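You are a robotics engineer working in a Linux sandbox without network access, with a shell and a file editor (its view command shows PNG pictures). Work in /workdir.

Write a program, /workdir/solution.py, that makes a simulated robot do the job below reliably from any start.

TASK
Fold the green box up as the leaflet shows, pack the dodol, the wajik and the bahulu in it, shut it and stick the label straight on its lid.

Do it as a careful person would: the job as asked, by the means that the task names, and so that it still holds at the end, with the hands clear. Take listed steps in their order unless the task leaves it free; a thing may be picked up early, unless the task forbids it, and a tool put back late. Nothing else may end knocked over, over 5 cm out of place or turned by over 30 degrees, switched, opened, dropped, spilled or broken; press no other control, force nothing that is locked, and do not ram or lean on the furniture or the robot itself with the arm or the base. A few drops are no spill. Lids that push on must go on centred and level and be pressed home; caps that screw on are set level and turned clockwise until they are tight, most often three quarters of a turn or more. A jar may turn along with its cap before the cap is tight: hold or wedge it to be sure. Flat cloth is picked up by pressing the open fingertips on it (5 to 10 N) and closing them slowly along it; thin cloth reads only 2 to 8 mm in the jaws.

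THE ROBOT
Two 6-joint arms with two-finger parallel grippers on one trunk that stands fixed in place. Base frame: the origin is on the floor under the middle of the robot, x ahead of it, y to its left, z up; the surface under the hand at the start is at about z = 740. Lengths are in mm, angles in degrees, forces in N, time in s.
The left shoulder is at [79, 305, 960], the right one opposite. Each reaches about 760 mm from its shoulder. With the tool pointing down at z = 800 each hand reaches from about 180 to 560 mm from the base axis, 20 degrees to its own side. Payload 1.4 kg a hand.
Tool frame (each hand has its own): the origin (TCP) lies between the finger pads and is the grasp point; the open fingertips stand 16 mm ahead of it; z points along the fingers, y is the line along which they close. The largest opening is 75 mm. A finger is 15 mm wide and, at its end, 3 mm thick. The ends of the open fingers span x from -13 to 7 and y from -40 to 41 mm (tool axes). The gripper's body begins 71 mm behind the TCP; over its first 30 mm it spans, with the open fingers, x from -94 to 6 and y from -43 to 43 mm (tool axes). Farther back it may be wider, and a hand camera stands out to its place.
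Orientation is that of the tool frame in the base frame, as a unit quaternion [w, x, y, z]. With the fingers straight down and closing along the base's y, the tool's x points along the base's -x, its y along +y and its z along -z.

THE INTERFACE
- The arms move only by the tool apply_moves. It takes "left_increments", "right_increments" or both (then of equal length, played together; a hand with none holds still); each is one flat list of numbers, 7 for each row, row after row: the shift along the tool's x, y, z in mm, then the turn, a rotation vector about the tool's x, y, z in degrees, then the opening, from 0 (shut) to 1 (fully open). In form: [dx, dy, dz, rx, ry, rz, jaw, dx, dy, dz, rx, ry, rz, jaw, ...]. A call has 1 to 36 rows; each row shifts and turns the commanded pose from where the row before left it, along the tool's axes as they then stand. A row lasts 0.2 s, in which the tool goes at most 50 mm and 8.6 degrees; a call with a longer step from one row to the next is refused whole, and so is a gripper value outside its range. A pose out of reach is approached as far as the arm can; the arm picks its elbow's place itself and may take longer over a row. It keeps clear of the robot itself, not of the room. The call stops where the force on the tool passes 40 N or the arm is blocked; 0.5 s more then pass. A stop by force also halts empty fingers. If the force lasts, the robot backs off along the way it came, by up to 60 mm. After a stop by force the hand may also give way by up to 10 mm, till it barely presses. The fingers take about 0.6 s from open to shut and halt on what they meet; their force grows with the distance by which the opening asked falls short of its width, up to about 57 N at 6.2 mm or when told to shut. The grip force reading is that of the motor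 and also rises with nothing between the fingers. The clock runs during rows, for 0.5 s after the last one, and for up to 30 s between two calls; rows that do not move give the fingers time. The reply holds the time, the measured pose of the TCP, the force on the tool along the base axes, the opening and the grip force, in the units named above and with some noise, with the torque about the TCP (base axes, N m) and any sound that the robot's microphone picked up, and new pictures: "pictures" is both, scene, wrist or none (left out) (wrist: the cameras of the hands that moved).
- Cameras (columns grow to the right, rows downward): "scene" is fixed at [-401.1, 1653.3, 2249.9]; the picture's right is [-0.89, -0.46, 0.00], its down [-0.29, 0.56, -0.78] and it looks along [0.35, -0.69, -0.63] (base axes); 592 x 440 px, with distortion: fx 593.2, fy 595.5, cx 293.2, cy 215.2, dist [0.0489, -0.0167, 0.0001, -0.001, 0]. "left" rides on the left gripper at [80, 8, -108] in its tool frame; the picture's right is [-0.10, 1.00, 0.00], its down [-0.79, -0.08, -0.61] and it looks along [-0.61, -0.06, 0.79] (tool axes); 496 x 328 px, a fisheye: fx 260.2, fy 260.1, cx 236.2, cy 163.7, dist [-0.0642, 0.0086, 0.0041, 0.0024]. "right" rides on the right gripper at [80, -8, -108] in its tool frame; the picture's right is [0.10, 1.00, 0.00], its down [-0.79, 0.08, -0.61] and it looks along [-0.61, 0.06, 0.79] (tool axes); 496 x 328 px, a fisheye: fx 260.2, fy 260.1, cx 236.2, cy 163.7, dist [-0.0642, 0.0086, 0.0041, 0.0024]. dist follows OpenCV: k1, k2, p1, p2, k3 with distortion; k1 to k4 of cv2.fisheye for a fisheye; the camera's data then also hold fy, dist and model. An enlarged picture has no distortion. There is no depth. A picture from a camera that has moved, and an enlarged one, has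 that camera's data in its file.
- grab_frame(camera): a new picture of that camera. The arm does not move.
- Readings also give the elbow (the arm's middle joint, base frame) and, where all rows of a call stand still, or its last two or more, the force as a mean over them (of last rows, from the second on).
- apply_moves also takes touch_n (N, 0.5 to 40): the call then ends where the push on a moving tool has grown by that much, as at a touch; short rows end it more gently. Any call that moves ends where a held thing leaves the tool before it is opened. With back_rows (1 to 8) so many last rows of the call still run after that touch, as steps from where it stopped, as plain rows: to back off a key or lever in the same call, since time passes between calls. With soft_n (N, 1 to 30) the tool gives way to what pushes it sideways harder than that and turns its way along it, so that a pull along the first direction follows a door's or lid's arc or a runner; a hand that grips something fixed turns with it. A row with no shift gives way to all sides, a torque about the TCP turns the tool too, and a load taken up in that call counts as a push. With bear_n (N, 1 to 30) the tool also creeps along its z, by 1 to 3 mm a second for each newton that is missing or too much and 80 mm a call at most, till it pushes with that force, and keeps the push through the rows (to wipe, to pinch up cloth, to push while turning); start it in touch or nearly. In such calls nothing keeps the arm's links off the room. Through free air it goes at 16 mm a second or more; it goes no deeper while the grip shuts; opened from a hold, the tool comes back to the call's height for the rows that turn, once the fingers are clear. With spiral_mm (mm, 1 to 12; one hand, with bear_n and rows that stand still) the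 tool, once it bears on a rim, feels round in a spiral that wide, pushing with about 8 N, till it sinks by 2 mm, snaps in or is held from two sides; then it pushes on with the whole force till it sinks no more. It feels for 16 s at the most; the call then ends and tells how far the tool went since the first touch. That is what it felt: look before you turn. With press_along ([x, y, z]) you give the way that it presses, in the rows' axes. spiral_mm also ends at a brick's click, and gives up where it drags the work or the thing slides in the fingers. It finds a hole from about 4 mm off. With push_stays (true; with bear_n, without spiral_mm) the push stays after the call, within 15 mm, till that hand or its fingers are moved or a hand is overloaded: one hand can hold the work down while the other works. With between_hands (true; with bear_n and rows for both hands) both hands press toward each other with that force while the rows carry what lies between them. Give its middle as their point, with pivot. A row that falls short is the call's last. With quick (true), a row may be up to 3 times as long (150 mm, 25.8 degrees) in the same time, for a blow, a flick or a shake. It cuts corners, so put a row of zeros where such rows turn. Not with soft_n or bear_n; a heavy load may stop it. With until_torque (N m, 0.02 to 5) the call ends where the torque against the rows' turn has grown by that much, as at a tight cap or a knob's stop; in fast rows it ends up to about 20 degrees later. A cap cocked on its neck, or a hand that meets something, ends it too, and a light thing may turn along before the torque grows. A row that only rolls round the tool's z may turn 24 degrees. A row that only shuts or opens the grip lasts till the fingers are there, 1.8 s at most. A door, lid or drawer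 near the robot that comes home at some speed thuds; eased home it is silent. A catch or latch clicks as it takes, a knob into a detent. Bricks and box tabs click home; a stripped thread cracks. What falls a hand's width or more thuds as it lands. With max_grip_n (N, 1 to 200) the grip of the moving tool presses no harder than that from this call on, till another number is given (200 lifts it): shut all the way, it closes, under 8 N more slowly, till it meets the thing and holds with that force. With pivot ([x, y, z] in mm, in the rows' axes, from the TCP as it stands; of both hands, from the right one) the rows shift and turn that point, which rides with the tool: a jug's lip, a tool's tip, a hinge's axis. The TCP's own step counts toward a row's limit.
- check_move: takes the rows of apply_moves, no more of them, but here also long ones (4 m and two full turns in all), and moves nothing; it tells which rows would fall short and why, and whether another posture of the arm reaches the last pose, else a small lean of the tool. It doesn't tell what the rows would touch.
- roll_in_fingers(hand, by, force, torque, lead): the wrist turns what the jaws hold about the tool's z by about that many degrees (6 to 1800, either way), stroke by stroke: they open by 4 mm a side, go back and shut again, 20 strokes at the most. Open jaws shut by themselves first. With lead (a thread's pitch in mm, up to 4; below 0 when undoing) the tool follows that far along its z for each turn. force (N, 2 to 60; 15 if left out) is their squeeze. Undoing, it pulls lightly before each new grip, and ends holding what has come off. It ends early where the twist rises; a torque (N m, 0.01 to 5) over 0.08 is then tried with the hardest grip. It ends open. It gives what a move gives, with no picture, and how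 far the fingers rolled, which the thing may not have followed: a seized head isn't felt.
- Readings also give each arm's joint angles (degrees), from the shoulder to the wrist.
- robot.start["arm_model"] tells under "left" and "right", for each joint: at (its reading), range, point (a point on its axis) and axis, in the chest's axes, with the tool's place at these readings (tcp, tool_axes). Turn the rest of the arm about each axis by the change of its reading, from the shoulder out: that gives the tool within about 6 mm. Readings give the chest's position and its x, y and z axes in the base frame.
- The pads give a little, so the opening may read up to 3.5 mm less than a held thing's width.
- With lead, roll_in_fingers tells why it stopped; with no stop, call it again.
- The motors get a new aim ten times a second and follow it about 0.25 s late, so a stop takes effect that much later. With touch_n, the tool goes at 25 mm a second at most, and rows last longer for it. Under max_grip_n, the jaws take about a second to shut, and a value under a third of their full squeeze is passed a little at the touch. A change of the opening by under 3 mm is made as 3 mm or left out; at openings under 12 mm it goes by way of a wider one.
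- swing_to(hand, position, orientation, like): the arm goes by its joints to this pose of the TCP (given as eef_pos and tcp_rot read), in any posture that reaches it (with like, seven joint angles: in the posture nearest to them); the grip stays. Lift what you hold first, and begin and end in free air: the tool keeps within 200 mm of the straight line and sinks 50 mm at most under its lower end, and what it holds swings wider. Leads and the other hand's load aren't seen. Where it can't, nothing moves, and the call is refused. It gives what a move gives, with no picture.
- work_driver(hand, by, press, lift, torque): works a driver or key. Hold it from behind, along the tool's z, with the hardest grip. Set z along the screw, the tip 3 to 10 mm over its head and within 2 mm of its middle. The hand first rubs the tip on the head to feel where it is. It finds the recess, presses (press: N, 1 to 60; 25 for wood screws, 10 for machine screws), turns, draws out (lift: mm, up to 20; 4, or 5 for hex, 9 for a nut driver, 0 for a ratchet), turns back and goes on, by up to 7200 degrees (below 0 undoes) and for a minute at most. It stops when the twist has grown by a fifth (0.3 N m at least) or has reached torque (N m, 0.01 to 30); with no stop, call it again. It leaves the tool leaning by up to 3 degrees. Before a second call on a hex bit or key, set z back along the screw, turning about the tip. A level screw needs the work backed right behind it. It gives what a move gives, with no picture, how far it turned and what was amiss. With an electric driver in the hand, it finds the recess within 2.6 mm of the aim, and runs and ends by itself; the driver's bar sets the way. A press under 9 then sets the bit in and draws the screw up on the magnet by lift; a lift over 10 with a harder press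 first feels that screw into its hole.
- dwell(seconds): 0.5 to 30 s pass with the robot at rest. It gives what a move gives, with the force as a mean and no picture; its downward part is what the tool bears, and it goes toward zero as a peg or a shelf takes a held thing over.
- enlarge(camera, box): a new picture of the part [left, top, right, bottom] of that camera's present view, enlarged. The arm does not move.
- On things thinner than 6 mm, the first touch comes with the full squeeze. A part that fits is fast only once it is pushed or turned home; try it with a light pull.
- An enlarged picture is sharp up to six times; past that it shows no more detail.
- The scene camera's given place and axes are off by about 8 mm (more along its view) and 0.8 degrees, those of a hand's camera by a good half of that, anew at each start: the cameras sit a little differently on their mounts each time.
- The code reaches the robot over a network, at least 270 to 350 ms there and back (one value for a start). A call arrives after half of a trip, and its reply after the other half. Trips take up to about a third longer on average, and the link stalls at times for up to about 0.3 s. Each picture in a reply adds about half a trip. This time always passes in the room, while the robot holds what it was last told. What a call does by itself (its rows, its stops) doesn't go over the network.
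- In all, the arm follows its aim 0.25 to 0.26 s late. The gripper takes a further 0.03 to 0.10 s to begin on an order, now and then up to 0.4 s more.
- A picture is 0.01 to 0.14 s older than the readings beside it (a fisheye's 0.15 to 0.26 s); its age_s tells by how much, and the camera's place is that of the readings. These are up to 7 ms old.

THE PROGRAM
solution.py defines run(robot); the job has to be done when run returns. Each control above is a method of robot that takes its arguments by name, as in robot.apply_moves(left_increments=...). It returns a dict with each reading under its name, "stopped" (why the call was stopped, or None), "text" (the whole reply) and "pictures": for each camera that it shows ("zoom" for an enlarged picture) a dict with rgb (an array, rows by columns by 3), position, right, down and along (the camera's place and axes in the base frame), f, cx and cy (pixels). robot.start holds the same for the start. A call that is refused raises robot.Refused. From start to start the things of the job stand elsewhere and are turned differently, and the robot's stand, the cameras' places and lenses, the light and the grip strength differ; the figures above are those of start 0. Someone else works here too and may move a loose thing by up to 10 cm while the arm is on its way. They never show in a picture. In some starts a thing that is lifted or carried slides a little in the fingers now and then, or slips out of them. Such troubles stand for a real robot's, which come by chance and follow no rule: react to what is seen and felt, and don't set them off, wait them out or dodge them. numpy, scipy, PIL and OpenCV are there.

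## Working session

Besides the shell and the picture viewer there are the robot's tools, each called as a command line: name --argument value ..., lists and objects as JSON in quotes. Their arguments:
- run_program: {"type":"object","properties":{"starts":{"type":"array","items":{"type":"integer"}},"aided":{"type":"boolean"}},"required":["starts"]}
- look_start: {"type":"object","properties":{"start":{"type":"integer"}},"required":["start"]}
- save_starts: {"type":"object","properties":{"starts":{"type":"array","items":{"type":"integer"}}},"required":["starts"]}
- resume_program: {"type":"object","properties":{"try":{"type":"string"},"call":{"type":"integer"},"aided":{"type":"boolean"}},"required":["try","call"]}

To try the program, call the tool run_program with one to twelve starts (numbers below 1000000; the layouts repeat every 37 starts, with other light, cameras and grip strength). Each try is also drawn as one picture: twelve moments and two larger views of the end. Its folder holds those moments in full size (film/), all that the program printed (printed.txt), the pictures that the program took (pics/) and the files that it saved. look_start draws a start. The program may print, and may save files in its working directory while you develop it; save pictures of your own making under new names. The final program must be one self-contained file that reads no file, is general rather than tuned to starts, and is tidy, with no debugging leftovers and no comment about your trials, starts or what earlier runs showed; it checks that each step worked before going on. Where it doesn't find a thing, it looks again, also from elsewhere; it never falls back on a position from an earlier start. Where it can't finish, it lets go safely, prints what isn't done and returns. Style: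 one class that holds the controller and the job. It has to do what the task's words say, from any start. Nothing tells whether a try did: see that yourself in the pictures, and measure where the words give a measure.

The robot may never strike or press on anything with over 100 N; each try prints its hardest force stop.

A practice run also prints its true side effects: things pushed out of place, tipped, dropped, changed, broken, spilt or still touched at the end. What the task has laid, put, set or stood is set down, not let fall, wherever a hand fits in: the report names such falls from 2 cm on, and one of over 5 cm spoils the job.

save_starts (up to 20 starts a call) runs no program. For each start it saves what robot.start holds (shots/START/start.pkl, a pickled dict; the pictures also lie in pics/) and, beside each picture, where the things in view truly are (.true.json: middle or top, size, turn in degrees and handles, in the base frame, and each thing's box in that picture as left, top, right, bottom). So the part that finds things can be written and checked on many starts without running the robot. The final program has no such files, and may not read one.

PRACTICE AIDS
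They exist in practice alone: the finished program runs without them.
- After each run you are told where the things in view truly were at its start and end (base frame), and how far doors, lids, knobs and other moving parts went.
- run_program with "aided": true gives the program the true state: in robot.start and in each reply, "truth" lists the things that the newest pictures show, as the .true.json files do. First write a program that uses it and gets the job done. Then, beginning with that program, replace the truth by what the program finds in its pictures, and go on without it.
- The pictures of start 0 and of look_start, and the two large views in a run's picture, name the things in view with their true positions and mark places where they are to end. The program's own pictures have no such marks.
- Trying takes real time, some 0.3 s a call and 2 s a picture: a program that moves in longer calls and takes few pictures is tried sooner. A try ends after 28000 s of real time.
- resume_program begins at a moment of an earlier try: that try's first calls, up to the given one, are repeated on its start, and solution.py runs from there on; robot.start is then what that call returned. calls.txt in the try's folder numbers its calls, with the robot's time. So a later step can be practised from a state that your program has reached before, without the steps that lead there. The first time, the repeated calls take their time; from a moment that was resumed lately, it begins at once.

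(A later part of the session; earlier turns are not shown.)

```bash
cd /workdir; cat shl.sh; for r in 42 59 74 60; do ./shl.sh 044_start$r 22 | grep -v "look\|INSPECT" | cut -c1-170; done
```

```text
#!/bin/bash
# shl.sh start n : the shutting part of a log, compact
awk '/=== (shut|press the lid|fold the tuck)/{f=1} /=== (slide|lay|peel|press the label)/{f=0} f' runs/$1/out.txt | grep -v '^steps\|  look\|ANCHOR' | sed -E 's/ +/ /g; s/ (lbe|lfe|rbe|rfe|low|row|liw|riw|lwt|rwt)=[-0-9.]+//g; s/ (llw|rlw)=(8[7-9]|9[0-4])\.[0-9]//g; s/ (fw|bw)=(89|90|91)\.[0-9]//g; s/\[ /[/g; s/ t=[0-9.]+//; s/ F\[[^]]*\]//; s/,74[12],/,/; s/STOPPED stopped in//; s/the held thing left the tool.*/held/' | cut -c1-150 | head -${2:-40}
=== fold the tuck by right cost -11 along [-8.3 -0.2 -5.6] box [452.3 59.2 -139.6] 
[645] pinch | r tip[-50.7 59.3 228.9] err[18.8 -1.3 -31.7] w0.0 g40 B458,60,-139,0 l=-0.7 tf=-29.3
SNAG the flap is not in the fingers
=== fold the tuck by right cost -4 along [-7.4 -0.3 -6.7] box [453.7 59. -139.9] 
[654] pinch | r tip[-35.5 63.9 209.3] err[-1.3 3.2 3.4] w2.0 g52 B471,46,-140,0 l=4.2 tf=-7.4
[655] over | r tip[-33.3 17. 159.2] err[2.2 0.2 -1.1] w2.0 g52 B470,46,-141,0 l=8.8 tf=93.1
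[657] back | r tip[-34.6 22. 183.4] err[0.9 3.6 -0.2] w2.2 g52 B471,47,-141,0 l=6.4 tf=61.9
[658] leave | r tip[-35.1 -31.8 203.5] err[0.4 1. 0. ] w34.2 g0 B471,47,-141,0 l=1.6 tf=55.2
=== shut the lid by right cost -20 along [-4.7 -2.1 -8.6] box [407. -51.1 178.6] 
[673] near | r tip[-6.5 53.7 201.1] err[-0.3 -0.6 0.1] w75.0 g0 B414,-50,179,0 tf=53.8
[674] over | r tip[-7.3 3.7 129.6] err[-0.8 3.2 1.9] w63.0 g1 B414,-50,179,0 l=21.1 tf=104.6
[678] down | r tip[-9.3 -11.7 87.5] err[-2.7 0.1 13.8] w37.5 g3 B415,-42,179,0 l=50.7 tf=142.4
[682] home | r tip[-8.7 -36.2 72.5] err[-1.9 10.6 2. ] w75.0 g0 B415,-41,178,0 l=82.1 tf=96.8
[684] press | r tip[-8.7 -38.5 65.4] err[-1.9 8.4 -5. ] w75.0 g0 B415,-41,178,0 l=91.3 tf=88.6
[687] leave | r tip[-9. -41.8 139.8] err[-2.3 4.4 -0.6] w75.0 g0 B415,-41,178,0 l=91.3 tf=88.3
[689] away | r tip[-3.6 55.8 243.1] err[2.6 1.1 -0.9] w75.0 g0 B415,-41,178,0 l=91.3
[698] near | r tip[90.6 258.2 96. ] err[2.9 -0.4 -1.6] w44.0 g0 B415,-41,178,0 l=91.3
[701] on | r tip[80. 258.9 73.8] err[2.8 -0.2 -1.2] w44.0 g0 B415,-41,178,0 l=91.3
[705] pinch | r tip[64.7 258.4 90.7] err[-12.9 -0.7 14.8] w0.3 g52 B415,-41,178,0 l=91.3
[706] off | r tip[108.1 255.1 162.5] err[1. -2.7 2.5] w0.3 g52 B415,-41,178,0 l=91.3
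=== fold the tuck by left cost -5 along [6.2 1.2 -7.8] box [392.9 -53.9 -66.6] 
[586] pinch | l tip[56.6 54.8 201.8] err[-0.7 1.6 -3.4] w2.0 g60 B400,-47,-66,0 tf=8.6
[587] over | l tip[57.9 28.6 168.3] err[1.3 1.6 1.6] w2.2 g60 B402,-47,-66,0 l=2.0 tf=92.4
[589] back | l tip[58.3 32.4 185.2] err[1.6 2.2 1.4] w2.2 g60 B401,-48,-66,0 l=1.1 tf=62.9
[590] leave | l tip[57.5 -16.7 207. ] err[0.8 2.2 -1.6] w34.0 g0 B402,-48,-66,0 l=1.0 tf=54.5
=== shut the lid by left cost -16 along [4.7 -2.1 -8.6] box [401.6 -55.4 -59.2] 
[604] near | l tip[-40.2 60.4 201.6] err[1.9 2.6 0. ] w74.3 g0 B405,-49,-58,0 l=0.8 tf=54.5
[607] over | l tip[-38.7 13.3 137.3] err[3.5 8.8 6.7] w58.3 g0 B405,-49,-58,0 l=16.4 tf=107.8
[611] down | l tip[-35.5 -1.2 92.8] err[6.7 8.6 17. ] w34.9 g3 B398,-54,-56,0 l=38.3 tf=145.4
  row 3 (left hand): held
[616] home | l tip[-32.6 -13.7 96.9] err[9.7 30.5 25.2] w75.1 g0 B391,-59,-56,0 l=18.1 tf=99.1
[618] leave | l tip[-43.6 -37.8 141.4] err[-1.2 6.4 -0.3] w75.1 g0 B379,-61,-54,0 l=20.2 tf=86.4
[620] away | l tip[-43.8 58.2 244.2] err[-1.6 0.4 -0.4] w75.1 g0 B379,-61,-54,0 l=20.2 tf=86.4
=== shut the lid by left cost -21 along [4.7 -2.1 -8.6] box [375.3 -66.5 -56.2] 
[627] near | l tip[6.3 12.8 161.6] err[-0.2 0.1 1.7] w75.1 g0 B379,-61,-54,0 l=20.2 tf=86.4
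[630] over | l tip[6.3 1.7 129.9] err[-0.3 -0.2 1.6] w62.1 g0 B379,-60,-54,0 l=25.8 tf=100.4
[634] down | l tip[9.3 -12.9 82.4] err[2.5 -3.6 7.9] w31.1 g2 B378,-64,-54,0 l=64.5 tf=143.1
[638] home | l tip[12.4 -32.7 72.7] err[5.4 12.7 2.9] w74.7 g1 B381,-63,-54,0 l=82.4 tf=96.6
[640] press | l tip[8.8 -33.5 65. ] err[1.8 11.9 -4.8] w74.7 g1 B379,-62,-54,0 l=91.4 tf=91.3
[643] leave | l tip[5.5 -40.7 137.1] err[-1.4 5.1 -2.7] w74.5 g0 B378,-62,-54,0 l=91.3 tf=88.4
[645] away | l tip[5.9 13.6 202.2] err[-0.5 1.2 -0.7] w74.5 g0 B378,-62,-54,0 l=91.3 tf=88.4
[655] near | r tip[289. -2.3 91.5] err[-4.7 0.8 -1.1] w43.9 g0 B378,-62,-54,0 l=91.3 tf=88.4
=== fold the tuck by right cost -5 along [-9. 0.3 -4.4] box [414.9 117.8 -111.7] 
[598] pinch | r tip[-33.1 53.5 203.7] err[-0.4 -1.1 -3.3] w2.0 g56 B421,121,-111,0 l=-0.8 tf=4.2
[599] over | r tip[-34.7 20.3 168.9] err[-1.6 -1. 2.3] w2.0 g57 B428,120,-111,0 l=4.5 tf=90.2
[601] back | r tip[-34. 23.9 186.3] err[-0.8 -0.9 1.7] w2.0 g57 B428,120,-111,0 l=3.3 tf=60.6
[602] leave | r tip[-32.4 -25.3 206.1] err[0.8 -1. -3.2] w34.1 g0 B428,120,-111,0 l=1.4 tf=53.2
=== shut the lid by left cost -22 along [4.7 -2.1 -8.6] box [377.2 116. -57.8] 
[618] near | l tip[7.9 57.4 203.3] err[0.9 -0.4 0.3] w75.0 g0 B384,118,-58,0 tf=49.5
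[621] over | l tip[8.1 8.5 129.5] err[1.3 5.8 0.4] w58.1 g0 B384,118,-58,0 l=18.4 tf=110.7
[625] down | l tip[10.2 -12.3 77.4] err[3.4 -1.4 3.1] w36.1 g4 B381,115,-57,0 l=64.8 tf=140.7
[629] home | l tip[14.1 -30.4 74.3] err[7.4 10.9 4.3] w75.0 g0 B381,115,-56,0 l=78.6 tf=99.2
[631] leave | l tip[4.3 -40.4 138.3] err[-2.3 1.3 -1.7] w74.9 g0 B379,114,-56,0 l=44.3 tf=82.4
[633] away | l tip[5.4 55.8 243.3] err[-1.5 -1.8 -2.7] w74.9 g0 B379,114,-56,0 l=44.3 tf=82.4
=== shut the lid by left cost -27 along [0. -0.9 -10. ] box [372.8 109.7 -55.8] 
[639] near | l tip[-2.9 -24. 116.9] err[-0.1 -2. -1.7] w74.9 g0 B379,114,-56,0 l=44.3 tf=82.4
[642] over | l tip[-2.2 -18.4 100.8] err[0.7 -1.1 -1. ] w64.0 g0 B379,114,-56,0 l=49.2 tf=97.1
[646] down | l tip[-3.7 -12.8 72.8] err[-0.7 -3.7 1.1] w28.7 g3 B385,119,-56,0 l=75.0 tf=138.0
[650] home | l tip[-1.8 -42.3 63.1] err[1.3 6. -2.9] w75.0 g0 B381,116,-56,0 l=90.7 tf=89.0
[652] press | l tip[-1.3 -41.7 61.9] err[1.8 6.6 -4.1] w75.0 g0 B381,116,-56,0 l=91.3 tf=88.3
[655] leave | l tip[-3.8 -49. 134.4] err[-0.9 -0.9 -1.6] w75.0 g0 B381,116,-56,0 l=91.3 tf=88.3
[657] away | l tip[-3.7 -22.8 158.7] err[-1. -0.8 -2.9] w75.0 g0 B381,116,-56,0 l=91.3 tf=88.3
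[667] near | r tip[255.4 -226.3 95.3] err[-1.5 -1.3 -2.3] w43.9 g0 B381,116,-56,0
[670] on | r tip[258.2 -215.3 72.3] err[0.2 -0.9 -2.7] w43.9 g0 B381,116,-56,0
=== fold the tuck by right cost 4 along [-9. 0.2 -4.4] box [400.8 107.1 -109.1] 
[637] pinch | r tip[-33.5 52.1 204.4] err[-0.8 -0.8 -2.6] w2.0 g60 B405,98,-110,0 tf=2.4
[638] over | r tip[-33.8 12.3 166.5] err[-0.2 -1.9 1.4] w2.0 g60 B406,99,-110,0 l=4.7 tf=92.1
[640] back | r tip[-33.7 17.3 185.3] err[-0.2 0.3 1.7] w2.0 g60 B405,98,-110,0 l=2.8 tf=63.1
[641] leave | r tip[-34.3 -31.2 203.6] err[-0.8 1.8 -2.8] w34.0 g0 B405,98,-110,0 l=1.6 tf=54.5
=== shut the lid by right cost -14 along [-4.7 -2.1 -8.6] box [365.5 87.3 -117. ] 
[655] near | r tip[41.7 56.6 195.3] err[1.4 -0.1 -3.6] w75.1 g0 B374,79,-118,0 l=1.3 tf=54.4
[658] over | r tip[36.6 9.4 132.3] err[-3.7 5. 4.5] w59.2 g0 B374,79,-118,0 l=17.6 tf=108.6
[662] down | r tip[34.6 -0.8 88.1] err[-5.8 8.1 14.9] w35.4 g5 B362,86,-121,0 l=37.7 tf=145.0
  row 3 (right hand): held
[667] home | r tip[31.9 -15.9 99. ] err[-8.5 27.5 29.9] w74.8 g1 B352,91,-119,0 l=11.0 tf=92.7
[669] leave | r tip[42.5 -37.4 139.5] err[2.5 6.2 0.4] w74.8 g0 B344,91,-121,0 l=19.2 tf=85.9
[671] away | r tip[40.6 55.7 241.9] err[0.5 -0.9 -0.1] w74.8 g0 B344,91,-121,0 l=19.2 tf=85.9
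=== shut the lid by right cost -17 along [-2.4 -2.3 -9.4] box [337.9 99.8 -120.1] 
[678] near | r tip[41.2 11.3 158.1] err[-0.9 0.8 2.4] w74.8 g0 B344,91,-121,0 l=19.2 tf=85.9
[681] over | r tip[42.6 0.6 121.1] err[0.3 1.2 -3.5] w62.9 g0 B344,91,-121,0 l=26.7 tf=105.8
[685] down | r tip[42.3 -13.7 79.7] err[-0.4 -3.7 8.4] w36.4 g3 B340,93,-122,0 l=63.7 tf=138.0
[689] home | r tip[40.2 -34.2 74.9] err[-2.7 13. 8.5] w75.1 g0 B343,91,-122,0 l=77.6 tf=99.9
[691] leave | r tip[45.5 -44.9 135.8] err[2.9 2.6 -0.6] w75.1 g0 B338,93,-124,0 l=45.4 tf=85.7
[693] away | r tip[42.7 9. 196.7] err[0.7 -1.3 -2. ] w75.1 g0 B338,93,-124,0 l=45.4 tf=85.7
=== shut the lid by left cost -22 along [0. -1.3 -9.9] box [331.5 99.8 -122.6] 
[700] near | l tip[7.1 -17.9 120.4] err[2.3 -1.6 -3.6] w74.8 g0 B338,93,-124,0 l=45.4 tf=85.7
```

```bash
cd /workdir; ./sq.sh 044_start58 150 | sed -n 12,50p; python3 - <<'E'
import pickle
L=pickle.load(open('/workdir/runs/044_start42/log.pkl','rb')) if __import__('os').path.exists('/workdir/runs/044_start42/log.pkl') else None
print(type(L), len(L) if L else None)
E
ls runs/044_start42 | grep -v "png\|pkl" ; grep -c . runs/044_start42/calls.txt; grep -n -i "heard\|click" runs/044_start42/out.txt | cut -c1-100 | head
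```

```text
369 lift the lid l [299 -61 -51] ~| back=51(51) lfe=-0(-28)
416 slide by front l [301 -58 -51] to [304 -62 -43] c163 | front=84(84) back=47(48) !SNAG NOSTEP
463 push back l [303 -63 -43] c177 | back=81(82) lbe=1(-10)
518 push right back ear r [305 -63 -43] c190 | rbe=78(76) rw=3(-0)
574 push right front ear r [305 -66 -43] c203 | rfe=71(70)
622 slide by front l [307 -67 -44] to [386 -65 -52] c214 | front=84(84) lbe=3(-1)
651 push left back ear l [382 -68 -51] c224 | lbe=74(78)
695 push left front ear l [383 -72 -51] c237 | lfe=56(55)
742 push left front ear l [384 -69 -51] c252 | lfe=78(82) lw=4(-1) ri=38(34)
783 raise right r [383 -72 -51] c266 | lfe=78(82) rfe=70(105) ro=50(52) ri=37(30)
830 push lid l [386 -74 -53] c282 | front=79(74) back=76(80) lid=15(11) ri=34(30)
883 roll right r [385 -76 -52] c298 !SOUND heard click, click | front=88(74) back=85(80) li=21(18)
997 slide by front l [387 -78 -52] to [407 -58 -60] c334 | front=91(90) li=21(18)
1015 fold left inner from 84 to 95 l [402 -62 -60] c341 | li=41(40)
1037 slide by front l [398 -64 -59] to [438 -64 -51] c349 | front=91(90)
1055 raise left l [439 -68 -51] c359 | lbe=76(84) lo=48(90) li=41(36)
1091 roll left l [434 -64 -50] c376 !STOPPED stopped in row 1 (left hand): the arm was blocked; the command | back=83(87) lbe=76(55) lo=85(8) lt=45(41
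1555 slide by front l [450 -60 -50] to [450 -60 -58] c525 | front=89(91) lo=27(8) lt=-1(41) li=46(77)
1574 raise left l [449 -63 -58] !SNAG the box is not as it was | lo=47(8) lt=-1(41) li=47(77) NONE !SNAG NOSTEP | lt=-1(41) li=50(77) !SNAG NOSTEP | l
1666 slide by left inner l [447 -67 -58] to [448 -68 -18] c558 | lfe=74(78) lbe=52(62) lt=23(34) li=93(60)
1726 push left back ear l [451 -65 -18] c576 | lfe=72(78) lbe=57(78) lo=11(0) lt=28(41) li=69(77)
1787 slide by front l [452 -14 -4] to [432 5 -52] c590 | front=90(91) lo=12(1) lt=29(41) li=73(77)
1805 raise left l [434 -0 -51] c600 | lfe=75(90) lo=14(90) lt=29(41) li=74(8)
1840 raise left l [434 -0 -51] c616 | front=84(88) back=84(89) lfe=75(82) lo=17(90) li=73(2)
1902 slide by front l [426 6 -51] to [426 -12 -59] c638 | front=84(83) lbe=81(78) li=10(2)
1921 roll left l [426 -8 -58] c648 NONE NONE | lbe=84(78) lo=47(51) lt=27(30) li=18(8)
1986 slide by front l [407 61 -58] to [447 41 -58] c670 | front=83(84) lbe=84(78) lt=27(30) li=11(8)
2004 roll left l [440 44 -58] c680 NONE | lfe=73(82) lbe=84(78) lo=53(55) lt=34(31) li=9(11)
2047 roll left l [478 -43 -46] c699 NONE NONE | lfe=75(82) lbe=84(78) lo=39(41) lt=30(25) li=-5(-1)
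2114 slide by front r [537 -105 -46] to [495 -104 -54] c721 | front=85(84) lfe=74(82) lbe=83(78) lt=30(25) li=-6(-1)
2135 roll left l [499 -102 -55] c732 ~!STOPPED stopped in row 4 (left hand): the arm was blocked (hand on som !STOPPED stopped in row 1 (left hand): t
<class 'dict'> 3
calls.txt
film
out.txt
pics
printed.txt
solution.py
743
259:   SOUND heard click, click
260:   TEXT heard: click, click
263:TABS roll left clicks 2 t 1140.2
304:   SOUND heard click, click
305:   TEXT heard: click, click
307:TABS roll right clicks 2 t 1296.4
```

```bash
cd /workdir; awk '/=== raise left/{f=1} f' runs/044_start58/out.txt | grep -v '^steps' | sed -E 's/ +/ /g; s/ (rbe|rfe|row|riw|rwt|llw|rlw|tf|l|fw|bw)=[-0-9.]+//g; s/\[ /[/g; s/ t=/ /; s/\| r tip.*g[0-9]+ B/B/; s/,74[12],/,/' | cut -c1-165 | head -48
```

```text
=== raise left by left 1055.3 cost -39 along [-0. 6.4 -7.7] box [439.3 -68.3 -51.7] 
 look left [355] hits 248 0.78 misfit 4 place [438.2 -68.4 -51.6] 0.2s
[359] pinch 1074.7 | l tip[-173.1 23.6 24.7] err[-4.9 -2.1 -11.9] F[1.7 -0.3 -0.3] w2.0 g58 B429,-62,-51,0 lbe=77.1 lfe=81.2 liw=76.7 low=4.6 lwt=9.1
[360] over 1078.2 | l tip[-101.4 21.7 86.6] err[-3.6 -1.8 -6.8] F[-4.7 2.1 3.1] w2.0 g58 B429,-62,-50,0 lbe=89.8 liw=12.8 low=90.2 lwt=-2.6
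[365] leave 1088.9 | l tip[-144.2 22.6 132.1] err[-0. -0.7 -2.4] F[0.1 0. -1.4] w34.0 g0 B429,-62,-50,0 liw=36.2 lwt=1.1
 look left [368] hits 344 0.86 misfit 1 place [434.8 -64.3 -50.7] NEW lbe=76(84)~2.5 lo=48(90)~1.3 li=41(36)~3.8 0.3s
=== roll left by left 1091.9 cost -42 along [2.6 7.9 -5.6] box [434.8 -64.3 -50.7] 
 look left [372] hits 81 0.93 misfit 5 place [436.1 -65. -50.7] lfe=79(86)~2.5 lbe=76(84)~2.5 li=40(36)~2.4 0.2s
[376] over 1115.7 | l tip[-83.5 41.2 60.7] err[-1.6 0.7 -2.5] F[-1. -0.2 2. ] w62.1 g0 B427,-60,-50,0 lbe=89.8 liw=83.1 low=90.3 lwt=11.2
[378] down 1119.9 | l tip[-92.2 41.6 27.1] err[-15.3 1.2 -2.5] F[0.1 -0.2 3.3] w41.5 g1 B427,-61,-50,0 lbe=90.0 lfe=90.0 liw=140.0 low=90.4 lwt=11.8
[380] squeeze 1123.2 | l tip[-97.4 39. 26. ] err[-4.6 2.6 -4. ] F[-0.8 1.3 0.1] w8.3 g52 B428,-62,-50,0 lbe=89.9 lfe=89.9 liw=122.9 low=90.5 lwt=56.5
[382] f-6 1125.7 | l tip[-94.8 38.7 25.9] err[-2.1 2.3 0.9] F[-0.3 1. 9.3] w14.5 g1 B428,-62,-50,0 lbe=89.8 lfe=89.8 liw=119.6 low=90.3 lwt=53.2
[383] f-27 1127.3 | l tip[-98.1 39.8 23.2] err[-5.4 3.4 -1.8] F[2.5 -4. 27.4] w14.5 g0 B428,-62,-50,0 lbe=89.5 lfe=89.5 liw=111.9 low=89.8 lwt=61.4
[384] wait10 1138.2 | l tip[-98.2 40.4 22.8] err[-5.5 4. -2.2] F[1.1 -4.4 28.7] w14.5 g0 B428,-62,-50,0 lbe=89.4 lfe=89.5 liw=102.5 low=89.5 lwt=71.5
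 STOPPED stopped in row 1 (left hand): the arm was blocked; the commanded pose is now the measured one
[386] f-27 1141.4 | l tip[-97.4 41. 24.5] err[-4.7 4.6 -0.5] F[1.3 -2.9 27.5] w14.3 g0 B429,-61,-50,0 lbe=89.4 lfe=89.5 liw=102.7 low=89.5 lwt=71.7
[387] wait6 1148.3 | l tip[-97.4 41. 24.4] err[-4.7 4.6 -0.6] F[0.5 -2.4 28.1] w14.5 g1 B429,-61,-50,0 lbe=89.4 lfe=89.5 liw=102.2 low=89.5 lwt=71.7
[388] f-37 1149.3 | l tip[-99.2 40.4 20.8] err[-6.5 4. -4.1] F[-2.2 -3.9 34. ] w14.6 g2 B429,-61,-50,0 lbe=89.4 lfe=89.5 liw=102.1 low=89.5 lwt=71.8
[389] f-27 1151.5 | l tip[-93.5 41.1 33.8] err[-0.8 4.7 8.8] F[-0.3 -0.4 -2.7] w14.6 g1 B430,-59,743,-50,1 lbe=89.5 lfe=89.5 liw=112.0 low=89.9 lwt=61.2
[390] wait6 1158.3 | l tip[-93. 40.4 34. ] err[-0.3 4. 9. ] F[-1.1 -0. -1.2] w14.6 g2 B429,-60,743,-50,1 lbe=89.5 lfe=89.5 liw=112.0 low=89.9 lwt=61.0
[391] f-13 1162.4 | l tip[-87.8 28.4 61.2] err[5. -7.9 36.2] F[-3.3 1.4 -3.2] w9.4 g4 B432,-66,744,-50,1 lbe=90.0 lfe=90.0 liw=120.8 low=90.4 lwt=55.6
[392] f-27 1164.1 | l tip[-85.5 30.4 57.8] err[7.3 -6. 32.8] F[0.6 -0.5 2.7] w9.4 g3 B433,-69,-51,0 lbe=90.0 lfe=90.0 liw=120.8 low=90.4 lwt=55.8
[393] wait6 1171.0 | l tip[-85.8 30.7 57.4] err[7. -5.6 32.4] F[-0.6 -0.8 2.8] w9.2 g3 B433,-68,-51,0 lbe=90.0 lfe=90.0 liw=120.5 low=90.4 lwt=56.3
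[394] f-37 1172.1 | l tip[-86.4 35. 48.7] err[6.3 -1.4 23.8] F[0.4 -2.3 5.1] w9.5 g4 B433,-67,-51,0 lbe=90.0 lfe=90.0 liw=119.3 low=90.4 lwt=59.4
[395] f-27 1173.8 | l tip[-86.6 34.7 47.2] err[6.1 -1.7 22.2] F[-0.9 0.1 -0.9] w9.2 g3 B433,-67,-51,0 lbe=90.0 lfe=90.0 liw=119.1 low=90.4 lwt=59.6
[396] wait5 1179.6 | l tip[-86.7 34.4 46.9] err[6.1 -2. 21.9] F[-1.6 -0. -0.2] w9.2 g3 B433,-67,-51,0 lbe=90.0 lfe=90.0 liw=119.1 low=90.4 lwt=59.6
[397] f-37 1180.7 | l tip[-86.9 36. 45.7] err[5.8 -0.4 20.8] F[-0.1 -1.2 5.5] w9.5 g4 B433,-67,-51,0 lbe=90.0 lfe=90.0 liw=119.2 low=90.4 lwt=59.9
[398] f-27 1182.4 | l tip[-87.7 34.6 45.8] err[5. -1.8 20.8] F[-1.1 -0.4 -1.2] w9.2 g3 B433,-66,-51,0 lbe=90.0 lfe=90.0 liw=119.0 low=90.4 lwt=60.0
[399] wait3 1186.3 | l tip[-88.2 34.6 45.6] err[4.5 -1.8 20.6] F[-1.5 -0.7 -0.2] w9.2 g3 B433,-66,-51,0 lbe=90.0 lfe=90.0 liw=119.0 low=90.4 lwt=60.0
[400] f-6 1188.1 | l tip[-61.6 17.4 96.6] err[31.1 -19. 71.7] F[0.2 0.7 -1.5] w14.3 g0 B433,-68,-51,0 lbe=84.8 lfe=86.0 liw=77.4 lwt=39.3
[401] f-27 1189.8 | l tip[-73.5 37.6 75.5] err[19.2 1.2 50.5] F[-0.5 -0.2 6.4] w14.3 g0 B433,-67,-51,0 lbe=85.1 liw=80.0 low=51.1 lwt=40.0
[402] wait3 1193.6 | l tip[-73.8 38.2 75.3] err[18.9 1.8 50.3] F[-0.2 0.3 6.9] w14.3 g0 B433,-67,-51,0 lbe=85.9 liw=80.0 low=51.2 lwt=40.0
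[403] f-9 1197.9 | l tip[-58.8 21. 89.3] err[33.9 -15.3 64.3] F[0.3 0.1 -1. ] w10.2 g0 B433,-67,-51,0 lbe=84.7 lfe=85.9 liw=77.4
[404] f-27 1199.6 | l tip[-74. 37.9 75.7] err[18.7 1.5 50.8] F[-0.9 -0.2 5.4] w10.4 g0 B433,-67,-51,0 lbe=85.1 liw=79.8 low=49.9 lwt=40.5
[405] wait6 1206.4 | l tip[-74.4 39.2 75.4] err[18.3 2.8 50.5] F[-0.6 0.2 6.8] w10.4 g1 B433,-67,-51,0 lbe=87.6 liw=79.8 low=50.3 lwt=40.5
[406] f-37 1207.5 | l tip[-77.6 49.5 74.9] err[15.2 13.1 50. ] F[-1.6 -1.9 13. ] w10.4 g1 B433,-66,-51,0 lbe=87.8 liw=79.9 low=50.4 lwt=40.4
[407] f-27 1209.4 | l tip[-76.7 46.4 74.8] err[16. 10. 49.9] F[1.2 -1.4 7.7] w10.4 g0 B433,-66,-51,0 lbe=88.1 liw=80.0 low=50.4 lwt=40.3
[408] wait5 1215.2 | l tip[-76.9 46.3 74.7] err[15.8 9.9 49.7] F[-0.5 1. 7.2] w10.2 g0 B433,-66,-51,0 lbe=88.1 liw=80.0 low=50.5 lwt=40.3
[409] f-37 1216.3 | l tip[-77.5 49.3 74.9] err[15.2 13. 49.9] F[-2.3 -1.4 13.2] w10.4 g1 B433,-66,-51,0 lbe=88.2 liw=80.0 low=50.5 lwt=40.3
[410] f-27 1218.1 | l tip[-76.7 45.8 74.8] err[16.1 9.4 49.8] F[0.9 0.6 7. ] w10.4 g0 B433,-66,-51,0 lbe=88.2 liw=80.0 low=50.5 lwt=40.3
[411] wait3 1222.0 | l tip[-76.7 45.7 74.6] err[16. 9.3 49.6] F[-1.2 0.9 6.4] w10.4 g0 B433,-66,-51,0 lbe=88.2 liw=80.0 low=50.5 lwt=40.3
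[412] f-6 1223.9 | l tip[-55.4 22.9 97.6] err[37.3 -13.5 72.6] F[-0.2 0.9 -0.2] w14.3 g0 B433,-66,-51,0 lbe=84.8 lfe=85.9 liw=77.4
[413] f-27 1225.5 | l tip[-74.2 38.3 75.5] err[18.5 1.9 50.5] F[-0.9 -1.1 7.8] w14.3 g1 B433,-66,-51,0 lbe=85.1 liw=79.8 low=50.2 lwt=40.4
[414] wait3 1229.4 | l tip[-74.7 38.9 75.1] err[18. 2.5 50.1] F[-0.7 -0.1 7.3] w14.3 g0 B433,-66,-51,0 lbe=86.6 liw=79.8 low=50.5 lwt=40.4
[415] f-16 1233.7 | l tip[-68.5 28.5 76.9] err[24.2 -7.8 51.9] F[-0.8 -0.4 -0.2] w10.4 g0 B432,-66,-51,0 lbe=84.8 lfe=85.9 liw=79.5 lwt=40.7
[416] f-27 1235.4 | l tip[-72. 38.5 75.8] err[20.7 2.2 50.8] F[0.5 -0. 6.4] w10.4 g0 B432,-66,-51,0 lbe=85.3 liw=79.5 low=50.6 lwt=40.7
[417] wait6 1242.2 | l tip[-73.3 39.5 75.5] err[19.4 3.2 50.5] F[-0.8 -0. 6.8] w10.4 g0 B432,-66,-51,0 lbe=88.1 liw=79.5 low=51.1 lwt=40.6
[418] f-37 1243.3 | l tip[-77.9 49. 74.9] err[14.9 12.6 50. ] F[-0.4 -2.2 14.3] w10.5 g2 B432,-66,-51,0 lbe=88.2 liw=80.5 low=51.2 lwt=39.7
```

```bash
cd /workdir; python3 - <<'E'
import pickle,numpy as np
L=pickle.load(open('/workdir/runs/044_start58/log.pkl','rb'))
print(L.keys())
for k in L:
    print(k,type(L[k]),len(L[k]) if hasattr(L[k],'__len__') else '')
E
sed -n 383,393p runs/044_start58/calls.txt | cut -c1-330; sed -n 1,45p ex/dev.py | cut -c1-260
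```

```text
dict_keys(['views', 'start', 'learnt'])
views <class 'list'> 129
start <class 'dict'> 24
learnt <class 'dict'> 2
383 1127.3 s apply_moves
384 1138.2 s dwell
385 1139.7 s apply_moves
386 1141.4 s apply_moves
387 1148.3 s dwell
388 1149.3 s apply_moves
389 1151.5 s apply_moves
390 1158.3 s dwell
391 1162.4 s apply_moves
392 1164.1 s apply_moves
393 1171.0 s dwell

import os, pickle, re, time, traceback
np.set_printoptions(precision=1, suppress=True, linewidth=220)
START = int(re.findall(r'start(\d+)', os.getcwd() + 'start0')[0])
OUT = open('out.txt', 'w', buffering=1)
def short(k): return ''.join(w[0] for w in k.split()) if ' ' in k else k
def say(*a): __import__('builtins').print(*a, file=OUT)
class Spy:
    def __init__(s, robot):
        s.r, s.start, s.n, s.truth, s.Refused = robot, robot.start, 0, {}, robot.Refused
        s.note(robot.start)
    def note(s, r):
        s.fresh = {t['name']: t for t in r.get('truth', [])}; s.truth.update(s.fresh); vars(s).setdefault('lately', set()).update(s.fresh)
        for k, v in r.items():
            if ('sound' in k or 'heard' in k or 'micro' in k): say('   SOUND', k, v)
            if 'out of reach' in k: say('   STOPPED', k, v)
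        for l in r.get('text', '').split('\n'):
            if re.search('click|thud|sound|hear|microph|crack', l): say('   TEXT', l[:200]); s.clicks = vars(s).get('clicks', 0) + ('click' in l)
        if r.get('stopped'): say('   STOPPED', r['stopped'])
        return r
    def __getattr__(s, k):
        f = getattr(s.r, k)
        def g(**kw): s.n += 1; return s.note(f(**kw))
        return g
class Dev(Packer):
    def __init__(s, robot):
        s.views = []; super().__init__(Spy(robot))
    def now(s, n): return s.robot.truth.get('green box ' + {'front': 'front wall', 'back': 'back wall', 'tuck': 'tuck flap'}.get(n, n.replace('inner', 'inner wall').replace('outer', 'outer wall').replace('top', 'wall top').replace('wing', 'lid wing')), {}).get
    def cheat(s):
        for n in list(s.panels)[1:]: s.angles[n] = s.now(n)
    def state(s, tag, *hs):
        o = f"[{s.robot.n}] {tag} t={s.reply['t']}"
        B = s.box
        for h in hs:
            M = s.where(h); o += f" | {h[0]} tip{carry(inv(B), M[:3, 3])} err{(M[:3, 3] - s.arms[h].goal[:3, 3]) @ B[:3, :3]} F{s.reply[h + '_wrist_force'] @ B[:3, :3]} w{s.width(h)} g{s.reply.get(h + '_gripper_force', 0):.0f}"
        tr = s.robot.fresh.values()
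        say(o, *[f"B{t['centre'][0]:.0f},{t['centre'][1]:.0f},{t['centre'][2]:.0f},{t['yaw']:.0f},{t['tilt']}" for t in tr if t['name'] == 'green box'],
            *[''.join(w[0] for w in t['name'].split()[2:]) + '=%.1f' % t['now'] for t in sorted(tr, key=lambda t: t['name']) if 'now' in t and abs(t['now']) > .5])
    def look(s, h, view=None, guesses=({},)):
        view = view or s.shoot(h); t = time.time(); n = len(s.box_places)
        a0, u0, b0 = dict(s.angles), dict(s.unsure), s.box_places[-1:]; f = super().look(h, view, guesses)
        s.views.append(dict(h=h, n=s.robot.n, reply={k: v for k, v in s.reply.items() if k not in ('pictures', 'text')}, camera=view.camera, q=view.q, truth=dict(s.robot.truth), angles=a0, unsure=u0, guesses=guesses, learnt={k: s.arms[k].learnt for k in HANDS}
        say(f"  look {h} [{s.robot.n}]", 'NONE' if f is None else f"hits {f.hits} {f.share:.2f} misfit {s.looks[-1].misfit:.0f} place {s.box_places[-1]} {'NEW' * (len(s.box_places) > n)} " + ' '.join(f'{short(k)}={v:.0f}({s.now(k):.0f})~{f.doubt[k]:.1f}' for k
        return f
    def dump(s):
```

```bash
cd /workdir; grep -E "^\[(383|384|386|387|388|389|391|392|394|395|397|400|401)\]" runs/044_start58/out.txt | sed -E 's/ +/ /g; s/ B[0-9].*//; s/\[ /[/g' | cut -c1-200; grep -c "blocked" runs/044_start*/out.txt; python3 - <<'E'
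import pickle,numpy as np
L=pickle.load(open('/workdir/runs/044_start58/log.pkl','rb'))
for v in L['views']:
    if 370<v['n']<374: print(v['n'], v['reply']['left_joint angles'], v['reply']['right_joint angles'])
print(L['start']['arm_model']['left']['range'])
E
```

```text
[383] f-27 t=1127.3 | l tip[-98.1 39.8 23.2] err[-5.4 3.4 -1.8] F[2.5 -4. 27.4] w14.5 g0 | r tip[94.6 -14.9 38.9] err[-0.4 -0.9 -3.1] F[0.6 -0. 7.5] w8.7 g58
[384] wait10 t=1138.2 | l tip[-98.2 40.4 22.8] err[-5.5 4. -2.2] F[1.1 -4.4 28.7] w14.5 g0
[386] f-27 t=1141.4 | l tip[-97.4 41. 24.5] err[-4.7 4.6 -0.5] F[1.3 -2.9 27.5] w14.3 g0 | r tip[94.9 -14.4 39. ] err[-0.1 -1.8 -1.2] F[0.2 0.1 4.9] w8.7 g58
[387] wait6 t=1148.3 | l tip[-97.4 41. 24.4] err[-4.7 4.6 -0.6] F[0.5 -2.4 28.1] w14.5 g1
[388] f-37 t=1149.3 | l tip[-99.2 40.4 20.8] err[-6.5 4. -4.1] F[-2.2 -3.9 34. ] w14.6 g2 | r tip[94.9 -14.6 39. ] err[-0.1 -1.9 -1.2] F[0.7 2. 3.7] w8.7 g58
[389] f-27 t=1151.5 | l tip[-93.5 41.1 33.8] err[-0.8 4.7 8.8] F[-0.3 -0.4 -2.7] w14.6 g1 | r tip[94.7 -11.2 41. ] err[-0.3 1.4 0.8] F[1.1 -0.7 0.6] w8.7 g58
[391] f-13 t=1162.4 | l tip[-87.8 28.4 61.2] err[5. -7.9 36.2] F[-3.3 1.4 -3.2] w9.4 g4 | r tip[100.1 -13.8 40.9] err[5.2 -1.2 0.7] F[3.1 -1.9 2.5] w8.7 g58
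[392] f-27 t=1164.1 | l tip[-85.5 30.4 57.8] err[7.3 -6. 32.8] F[0.6 -0.5 2.7] w9.4 g3 | r tip[102.4 -15.1 40.5] err[7.5 -2.4 0.3] F[0.3 0.1 -0.1] w8.7 g58
[394] f-37 t=1172.1 | l tip[-86.4 35. 48.7] err[6.3 -1.4 23.8] F[0.4 -2.3 5.1] w9.5 g4 | r tip[101.6 -14.7 40.5] err[6.7 -2.1 0.3] F[0.1 0.6 0.2] w8.7 g58
[395] f-27 t=1173.8 | l tip[-86.6 34.7 47.2] err[6.1 -1.7 22.2] F[-0.9 0.1 -0.9] w9.2 g3 | r tip[101.3 -14.6 40.5] err[6.4 -1.9 0.3] F[2.1 -0.4 0.9] w8.7 g58
[397] f-37 t=1180.7 | l tip[-86.9 36. 45.7] err[5.8 -0.4 20.8] F[-0.1 -1.2 5.5] w9.5 g4 | r tip[101.1 -14.4 40.5] err[6.2 -1.8 0.3] F[1.7 -1. 1.3] w8.7 g58
[400] f-6 t=1188.1 | l tip[-61.6 17.4 96.6] err[31.1 -19. 71.7] F[0.2 0.7 -1.5] w14.3 g0 | r tip[101.9 -14.2 40.9] err[6.9 -1.6 0.7] F[0.6 -0.6 0.8] w8.7 g58
[401] f-27 t=1189.8 | l tip[-73.5 37.6 75.5] err[19.2 1.2 50.5] F[-0.5 -0.2 6.4] w14.3 g0 | r tip[101.6 -14.2 40.9] err[6.7 -1.6 0.7] F[2.4 -1.5 0.8] w8.7 g58
runs/044_start39/out.txt:6
runs/044_start40/out.txt:2
runs/044_start42/out.txt:0
runs/044_start44/out.txt:0
runs/044_start46/out.txt:0
runs/044_start50/out.txt:1
runs/044_start52/out.txt:0
runs/044_start58/out.txt:4
runs/044_start59/out.txt:2
runs/044_start60/out.txt:2
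runs/044_start61/out.txt:5
runs/044_start74/out.txt:3
372 [55.1, 6.4, 0.0, 137.6, 20.3, 143.6, 94.9] [-27.6, 0.3, 0.0, 113.0, 67.2, 90.7, -11.4]
[[-148.0, 173.0], [-88.0, 118.0], [0.0, 0.0], [2.0, 175.0], [-88.0, 88.0], [2.0, 178.0], [-118.0, 118.0]]
```

```bash
cd /workdir; ./sq.sh 044_start40 140 | sed -n 3,70p | cut -c1-140 | awk 'NR>8' | head -52; cat src/15_room.py | sed -n 56,168p
```

```text
345 slide by tuck l [442 -75 42] to [461 18 138] ~!STOPPED stopped in row 4 (left hand): the held thing left the tool; th c143 | tuck=49(50)
376 lever right inner l [475 34 137] c155 | ri=18(17) !SNAG NOSTEP !SNAG NOSTEP !SNAG NOSTEP
467 slide by front l [476 30 137] to [412 73 -142] c176 | front=84(84) tuck=47(50)
499 lift the lid r [414 75 -143] !SNAG the step would fall short: row 25, 26 (row 25: the arm would meet | back=1(-0) !SNAG NOSTEP !SNAG NOS
583 lift the lid r [413 71 -143] !SNAG the step would fall short: row 25, 26 (row 25: the arm would meet | back=0(-0) !SNAG NOSTEP !SNAG NOS
661 lift the lid r [412 71 -142] !SNAG the step would fall short: row 25, 26 (row 25: the arm would meet | back=1(-0) !SNAG NOSTEP !SNAG NOS
739 slide by front l [412 72 -142] to [418 75 -150] c245 | front=83(84)
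759 lift the lid r [414 76 -150] !SNAG the step would fall short: row 25, 26 (row 25: the arm would meet | back=1(-0) !SNAG NOSTEP !SNAG NOS
839 lift the lid r [414 75 -150] c277 !STOPPED right hand out of reach, approached as far as the arm can row  !SNAG the arm stopped: right h
925 slide by front l [354 244 -178] to [445 63 165] c304 | front=84(84) back=49(46) lid=-3(0) lbe=-5(-2)
954 slide by front l [444 65 165] to [459 66 173] c312 | front=84(84) back=44(44) rbe=5(0)
974 push back r [458 64 173] NONE c324 | back=84(84)
1046 push right back ear r [459 65 173] !SNAG the step would fall short: row 36 (row 36: the arm would meet the | rbe=0(-1)
1082 slide by front l [459 65 173] to [485 60 93] !STOPPED left hand out of reach, approached as far as the arm can row 2 !SNAG the arm stop
1109 slide by front l [459 64 173] to [463 41 109] !STOPPED right hand out of reach, approached as far as the arm can row  !SNAG the arm sto
1134 slide by front l [457 61 174] to [487 52 102] | back=77(73) c362 | front=84(84)
1180 push back r [480 52 102] c374 | back=83(84)
1242 push left back ear r [482 49 102] c390 | lbe=73(76)
1286 push left front ear r [484 50 102] c401 | lfe=73(74)
1339 push right back ear l [480 53 102] c416 | rbe=76(77)
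1381 push right front ear l [481 51 102] c427 | rfe=75(75)
1418 fold right inner from 56 to 112 l [482 52 102] ~| ri=49(51)
1442 raise right l [482 44 103] c452 | front=76(80) ro=48(50) ri=50(42)
1480 slide by front l [482 45 104] to [416 -6 144] c466 | front=84(84) rfe=77(80)
1502 push lid l [418 -3 144] c476 NONE | back=74(84) lid=17(1) rfe=77(80) ri=45(42)
1547 slide by front l [436 9 137] to [433 -28 153] c488 | front=84(84) back=75(84) lid=17(1) ri=45(42)
1563 roll right l [421 -18 151] c498 !STOPPED stopped in row 1 (left hand): the force on the tool passed its ~!SOUND heard click, click | fr
1647 slide by front l [411 -13 151] to [413 -15 119] c527 | front=91(90) lid=7(-0) tuck=11(14) lbe=84(76)
1673 fold left inner from 84 to 95 r [414 -15 119] c535 | lid=4(0) tuck=11(14) li=45(41)
1695 slide by front l [399 -13 120] to [418 -72 128] c543 | front=98(90) back=85(89) lid=3(0) tuck=11(14) li=45(41)
1716 raise left r [417 -70 127] c556 | back=85(89) lid=4(0) lbe=73(90) lo=46(90) li=39(32)
1755 slide by right outer l [417 -69 128] to [417 104 40] c569 | lid=4(-0) lbe=73(90) lo=46(90) li=39(32)
1776 roll left r [417 101 40] !SNAG the left hand has no free way | lid=3(-0) tuck=10(14) lfe=72(84) lo=45(45) li=35(32)
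1795 roll left r [417 102 40] !SNAG the left hand has no free way | lo=45(45) li=37(32)
1805 roll left r [420 100 40] !SNAG the left hand has no free way | lo=45(45) li=38(32)
1813 roll left r [419 99 40] !SNAG the left hand has no free way | lo=45(45) li=37(32) lw=5(1)
1822 slide by front l [419 99 40] to [419 120 48] c608 | front=90(90) li=37(32)
1844 roll left r [417 116 47] c619 !STOPPED stopped in row 1 (right hand): the arm was blocked; the comman !STOPPED stopped in row 1 (right 
1954 slide by front l [418 113 47] to [416 173 -24] c654 | front=90(91)
2001 put the dodol l [418 165 -24] c679
2055 put the wajik l [416 164 -24] !SNAG the left hand has no free way
2063 put the wajik l [418 165 -24]
2063 put the wajik l [418 165 -24] NONE c707
2128 put the wajik l [417 166 -24] !SNAG the left hand has no free way
2137 put the wajik l [420 164 -24]
2137 put the wajik l [420 164 -24] c741
2185 put the wajik l [417 165 -24] !SNAG the left hand has no free way
2193 put the wajik l [418 163 -24]
2193 put the wajik l [418 163 -24] c774
2247 put the wajik l [417 164 -24] !SNAG the left hand has no free way
2254 put the wajik l [418 164 -24]
2254 put the wajik l [418 164 -24] NONE c806
    def box_slabs(self):
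        return self.slabs(place=self.box) if self.box_places else {}

    def gap(self, centres, slabs, touch=()):
        """What balls have to spare from slabs. The fingers may come nearer, and may touch some."""
        is_finger = np.arange(centres.shape[-2]) < len(self.fingers)
        spare, gaps = self.radii[:len(is_finger)] + np.where(is_finger, 2, 7), np.full(centres.shape[:-2], 99.0)
        for name, (place, low, high) in slabs.items():
            first = len(self.fingers) if name in touch else 0
            distance = box_distance(carry(inv(place), centres[..., first:, :]), low, high)
            gaps = np.minimum(gaps, (distance - spare[first:]).min(-1))
        return gaps

    def room(self, body, touch=()):
        """What an arm has to spare from the robot's trunk and mast, its own shoulder, the table and the things that stand about."""
        true, count = body[..., 1, :, :], len(self.fingers)
        trunk = (box_distance(body[..., self.rim, :], *PLATE) - self.radii[self.rim]).min(-1) - (25, 8)
        above = true[..., 2] - self.radii - TABLE
        table = np.minimum(above[..., count:].min(-1) - 7, np.where(above[..., :count].min(-1) < -4, -9, 99))
        hand, (elbow, shoulder) = self.rim[:-9], np.moveaxis(body[..., 0, -2:, None, :], -3, 0)
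        offs, along = body[..., 0, hand, :] - shoulder, unit(elbow - shoulder)
        own = norm(offs - along * np.maximum(dot(offs, along), 0)[..., None]) - self.radii[hand] - 62
        return np.min([trunk.min(-1), table, own.min(-1), true[..., 0].min(-1, where=abs(true[..., 1]) < 90, initial=200) - 95,
                       self.gap(true, self.obstacles, touch)], 0)

    def apart(self, one, other):
        """What two arms have to spare from each other."""
        p, q, radii = one[..., self.rim, :], other[..., self.rim, :], self.radii[self.rim]
        square = dot(p, p)[..., None] + dot(q, q)[..., None, :] - 2 * p @ np.swapaxes(q, -1, -2)
        return ((np.sqrt(np.maximum(square, 0)) - radii - radii[:, None]).min((-1, -2)) - (29, 12)).min(-1)

    def between(self, a, start, end, step=38):
        """Rows of joint angles that lead evenly from one posture to another."""
        poses = self.chain(a, np.linspace(start, end, 9))[0]
        steps = six(inv(poses[:-1]) @ poses[1:])
        count = int(8 * max(norm(steps[:, 3:]).max() / step, norm(steps[:, :3]).max() / 8)) + 1
        return np.linspace(start, end, count + 1)[1:]

    def route(self, h, goal, jaw):
        """Rows of joint angles that take a hand to a pose through free air, or None."""
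        a, other = self.arms[h], self.stance(OTHER[h])
        slabs = self.box_slabs()
        end = self.motor_angles(h, goal)[0]

        def room(q):
            body = self.body(h, np.stack([q, q], 1), np.array([jaw, a.jaw]))
            true = body[..., 1, :, :]
            return np.min([self.room(body), self.apart(body, other), self.gap(true, slabs) - a.load,
                           true[..., 2].min(-1) - TABLE - 12 - a.load], (0, 2))

        def tries():
            for ups in (0, 0), (0, 50), (50, 0), (50, 50), (50, 120), (120, 50), (120, 120), (200, 200):
                yield [shift(0, 0, up) @ p for p, up in zip((a.goal, goal), ups) if up]
            for height in 170, 220, 255, 290:
                yield [shift(0, 0, max(TABLE + height - p[2, 3], 10)) @ p for p in (a.goal, goal)]
            for back in 40, 90:
                yield [a.goal @ shift(0, 0, -back), goal @ shift(0, 0, -back)]
            for _ in range(150):
                ends = [[p @ shift(0, 0, -self.random.uniform(20, 110)), shift(0, 0, self.random.uniform(20, 70)) @ p][self.random.integers(2)]
                        for p in (a.goal, goal)]
                vias = shift(self.random.normal(0, 55, 3) + self.random.normal(0, 45, (2, 3)) + (0, 40 * SIDE[h], 70)) @ ends
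                yield [p for p in (ends[0], *vias, ends[1]) if self.random.random() < 0.7]

        first, last = room(np.array([a.q, end]))
        best, best_spare = None, -99
        for k, vias in enumerate(tries()):
            stops, spare = self.motor_angles(h, np.array([*vias, goal]))
            if spare[:-1].min(initial=9) < 0:
                continue
            path = np.vstack([self.between(a, p, q, 19) for p, q in zip([a.q, *stops], stops)])
            count = np.arange(len(path))
            spare = (room(path) - np.min([first + count * 1.5, last + count[::-1] * 1.5, 13.5 + 0 * count], 0)).min()
            if spare > best_spare:
                best, best_spare = stops, spare
            if best_spare > -1.5 - k / 13:
                return np.vstack([self.between(a, p, q) for p, q in zip([a.q, *best], best)])
        return None

    def travel(self, h, goal, jaw=None):
        a = self.arms[h]
        jaw = a.jaw if jaw is None else jaw
        path = self.route(h, goal, jaw)
        if path is None and self.park(h):
            path = self.route(h, goal, jaw)
        if path is None:
            raise Snag(f"the {h} hand has no free way")
        self.follow(h, path, goal, jaw)

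    def follow(self, h, path, goal, jaw):
        a = self.arms[h]
        if a.adrift:
            self.anchor(h)
        a.goal, a.jaw, a.effort, a.push, orders = goal, jaw, np.zeros(7), np.zeros(6), []
        for q in path:
            a.q, a.sense = q, np.clip(a.sense + (q - a.q) / 0.25, -1, 1)
            orders.append(self.order(a))
        self.send({h: orders})

    def park(self, h):
        """Takes a hand to its own side of the table, if there is a way. Tells whether it went."""
        a, goal = self.arms[h], pose(aimed(-Z, (-1, -0.3 * SIDE[h], 0)), (260, 420 * SIDE[h], 930))
        path = self.route(h, goal, a.jaw) if norm(a.goal[:3, 3] - goal[:3, 3]) > 40 else None
        if path is not None:
            self.follow(h, path, goal, a.jaw)
        return path is not None

    def reach(self, h, goal, jaw=None, body=None):
        """Brings a hand to a pose, with the other one out of the way of it and of its work."""
        jaw = self.arms[h].jaw if jaw is None else jaw
        body = self.body(h, self.motor_angles(h, goal)[0], jaw) if body is None else body
        if self.apart(body, self.stance(OTHER[h])).min() < 25 or self.route(h, goal, jaw) is None:
            self.park(OTHER[h])
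        self.travel(h, goal, jaw)
```

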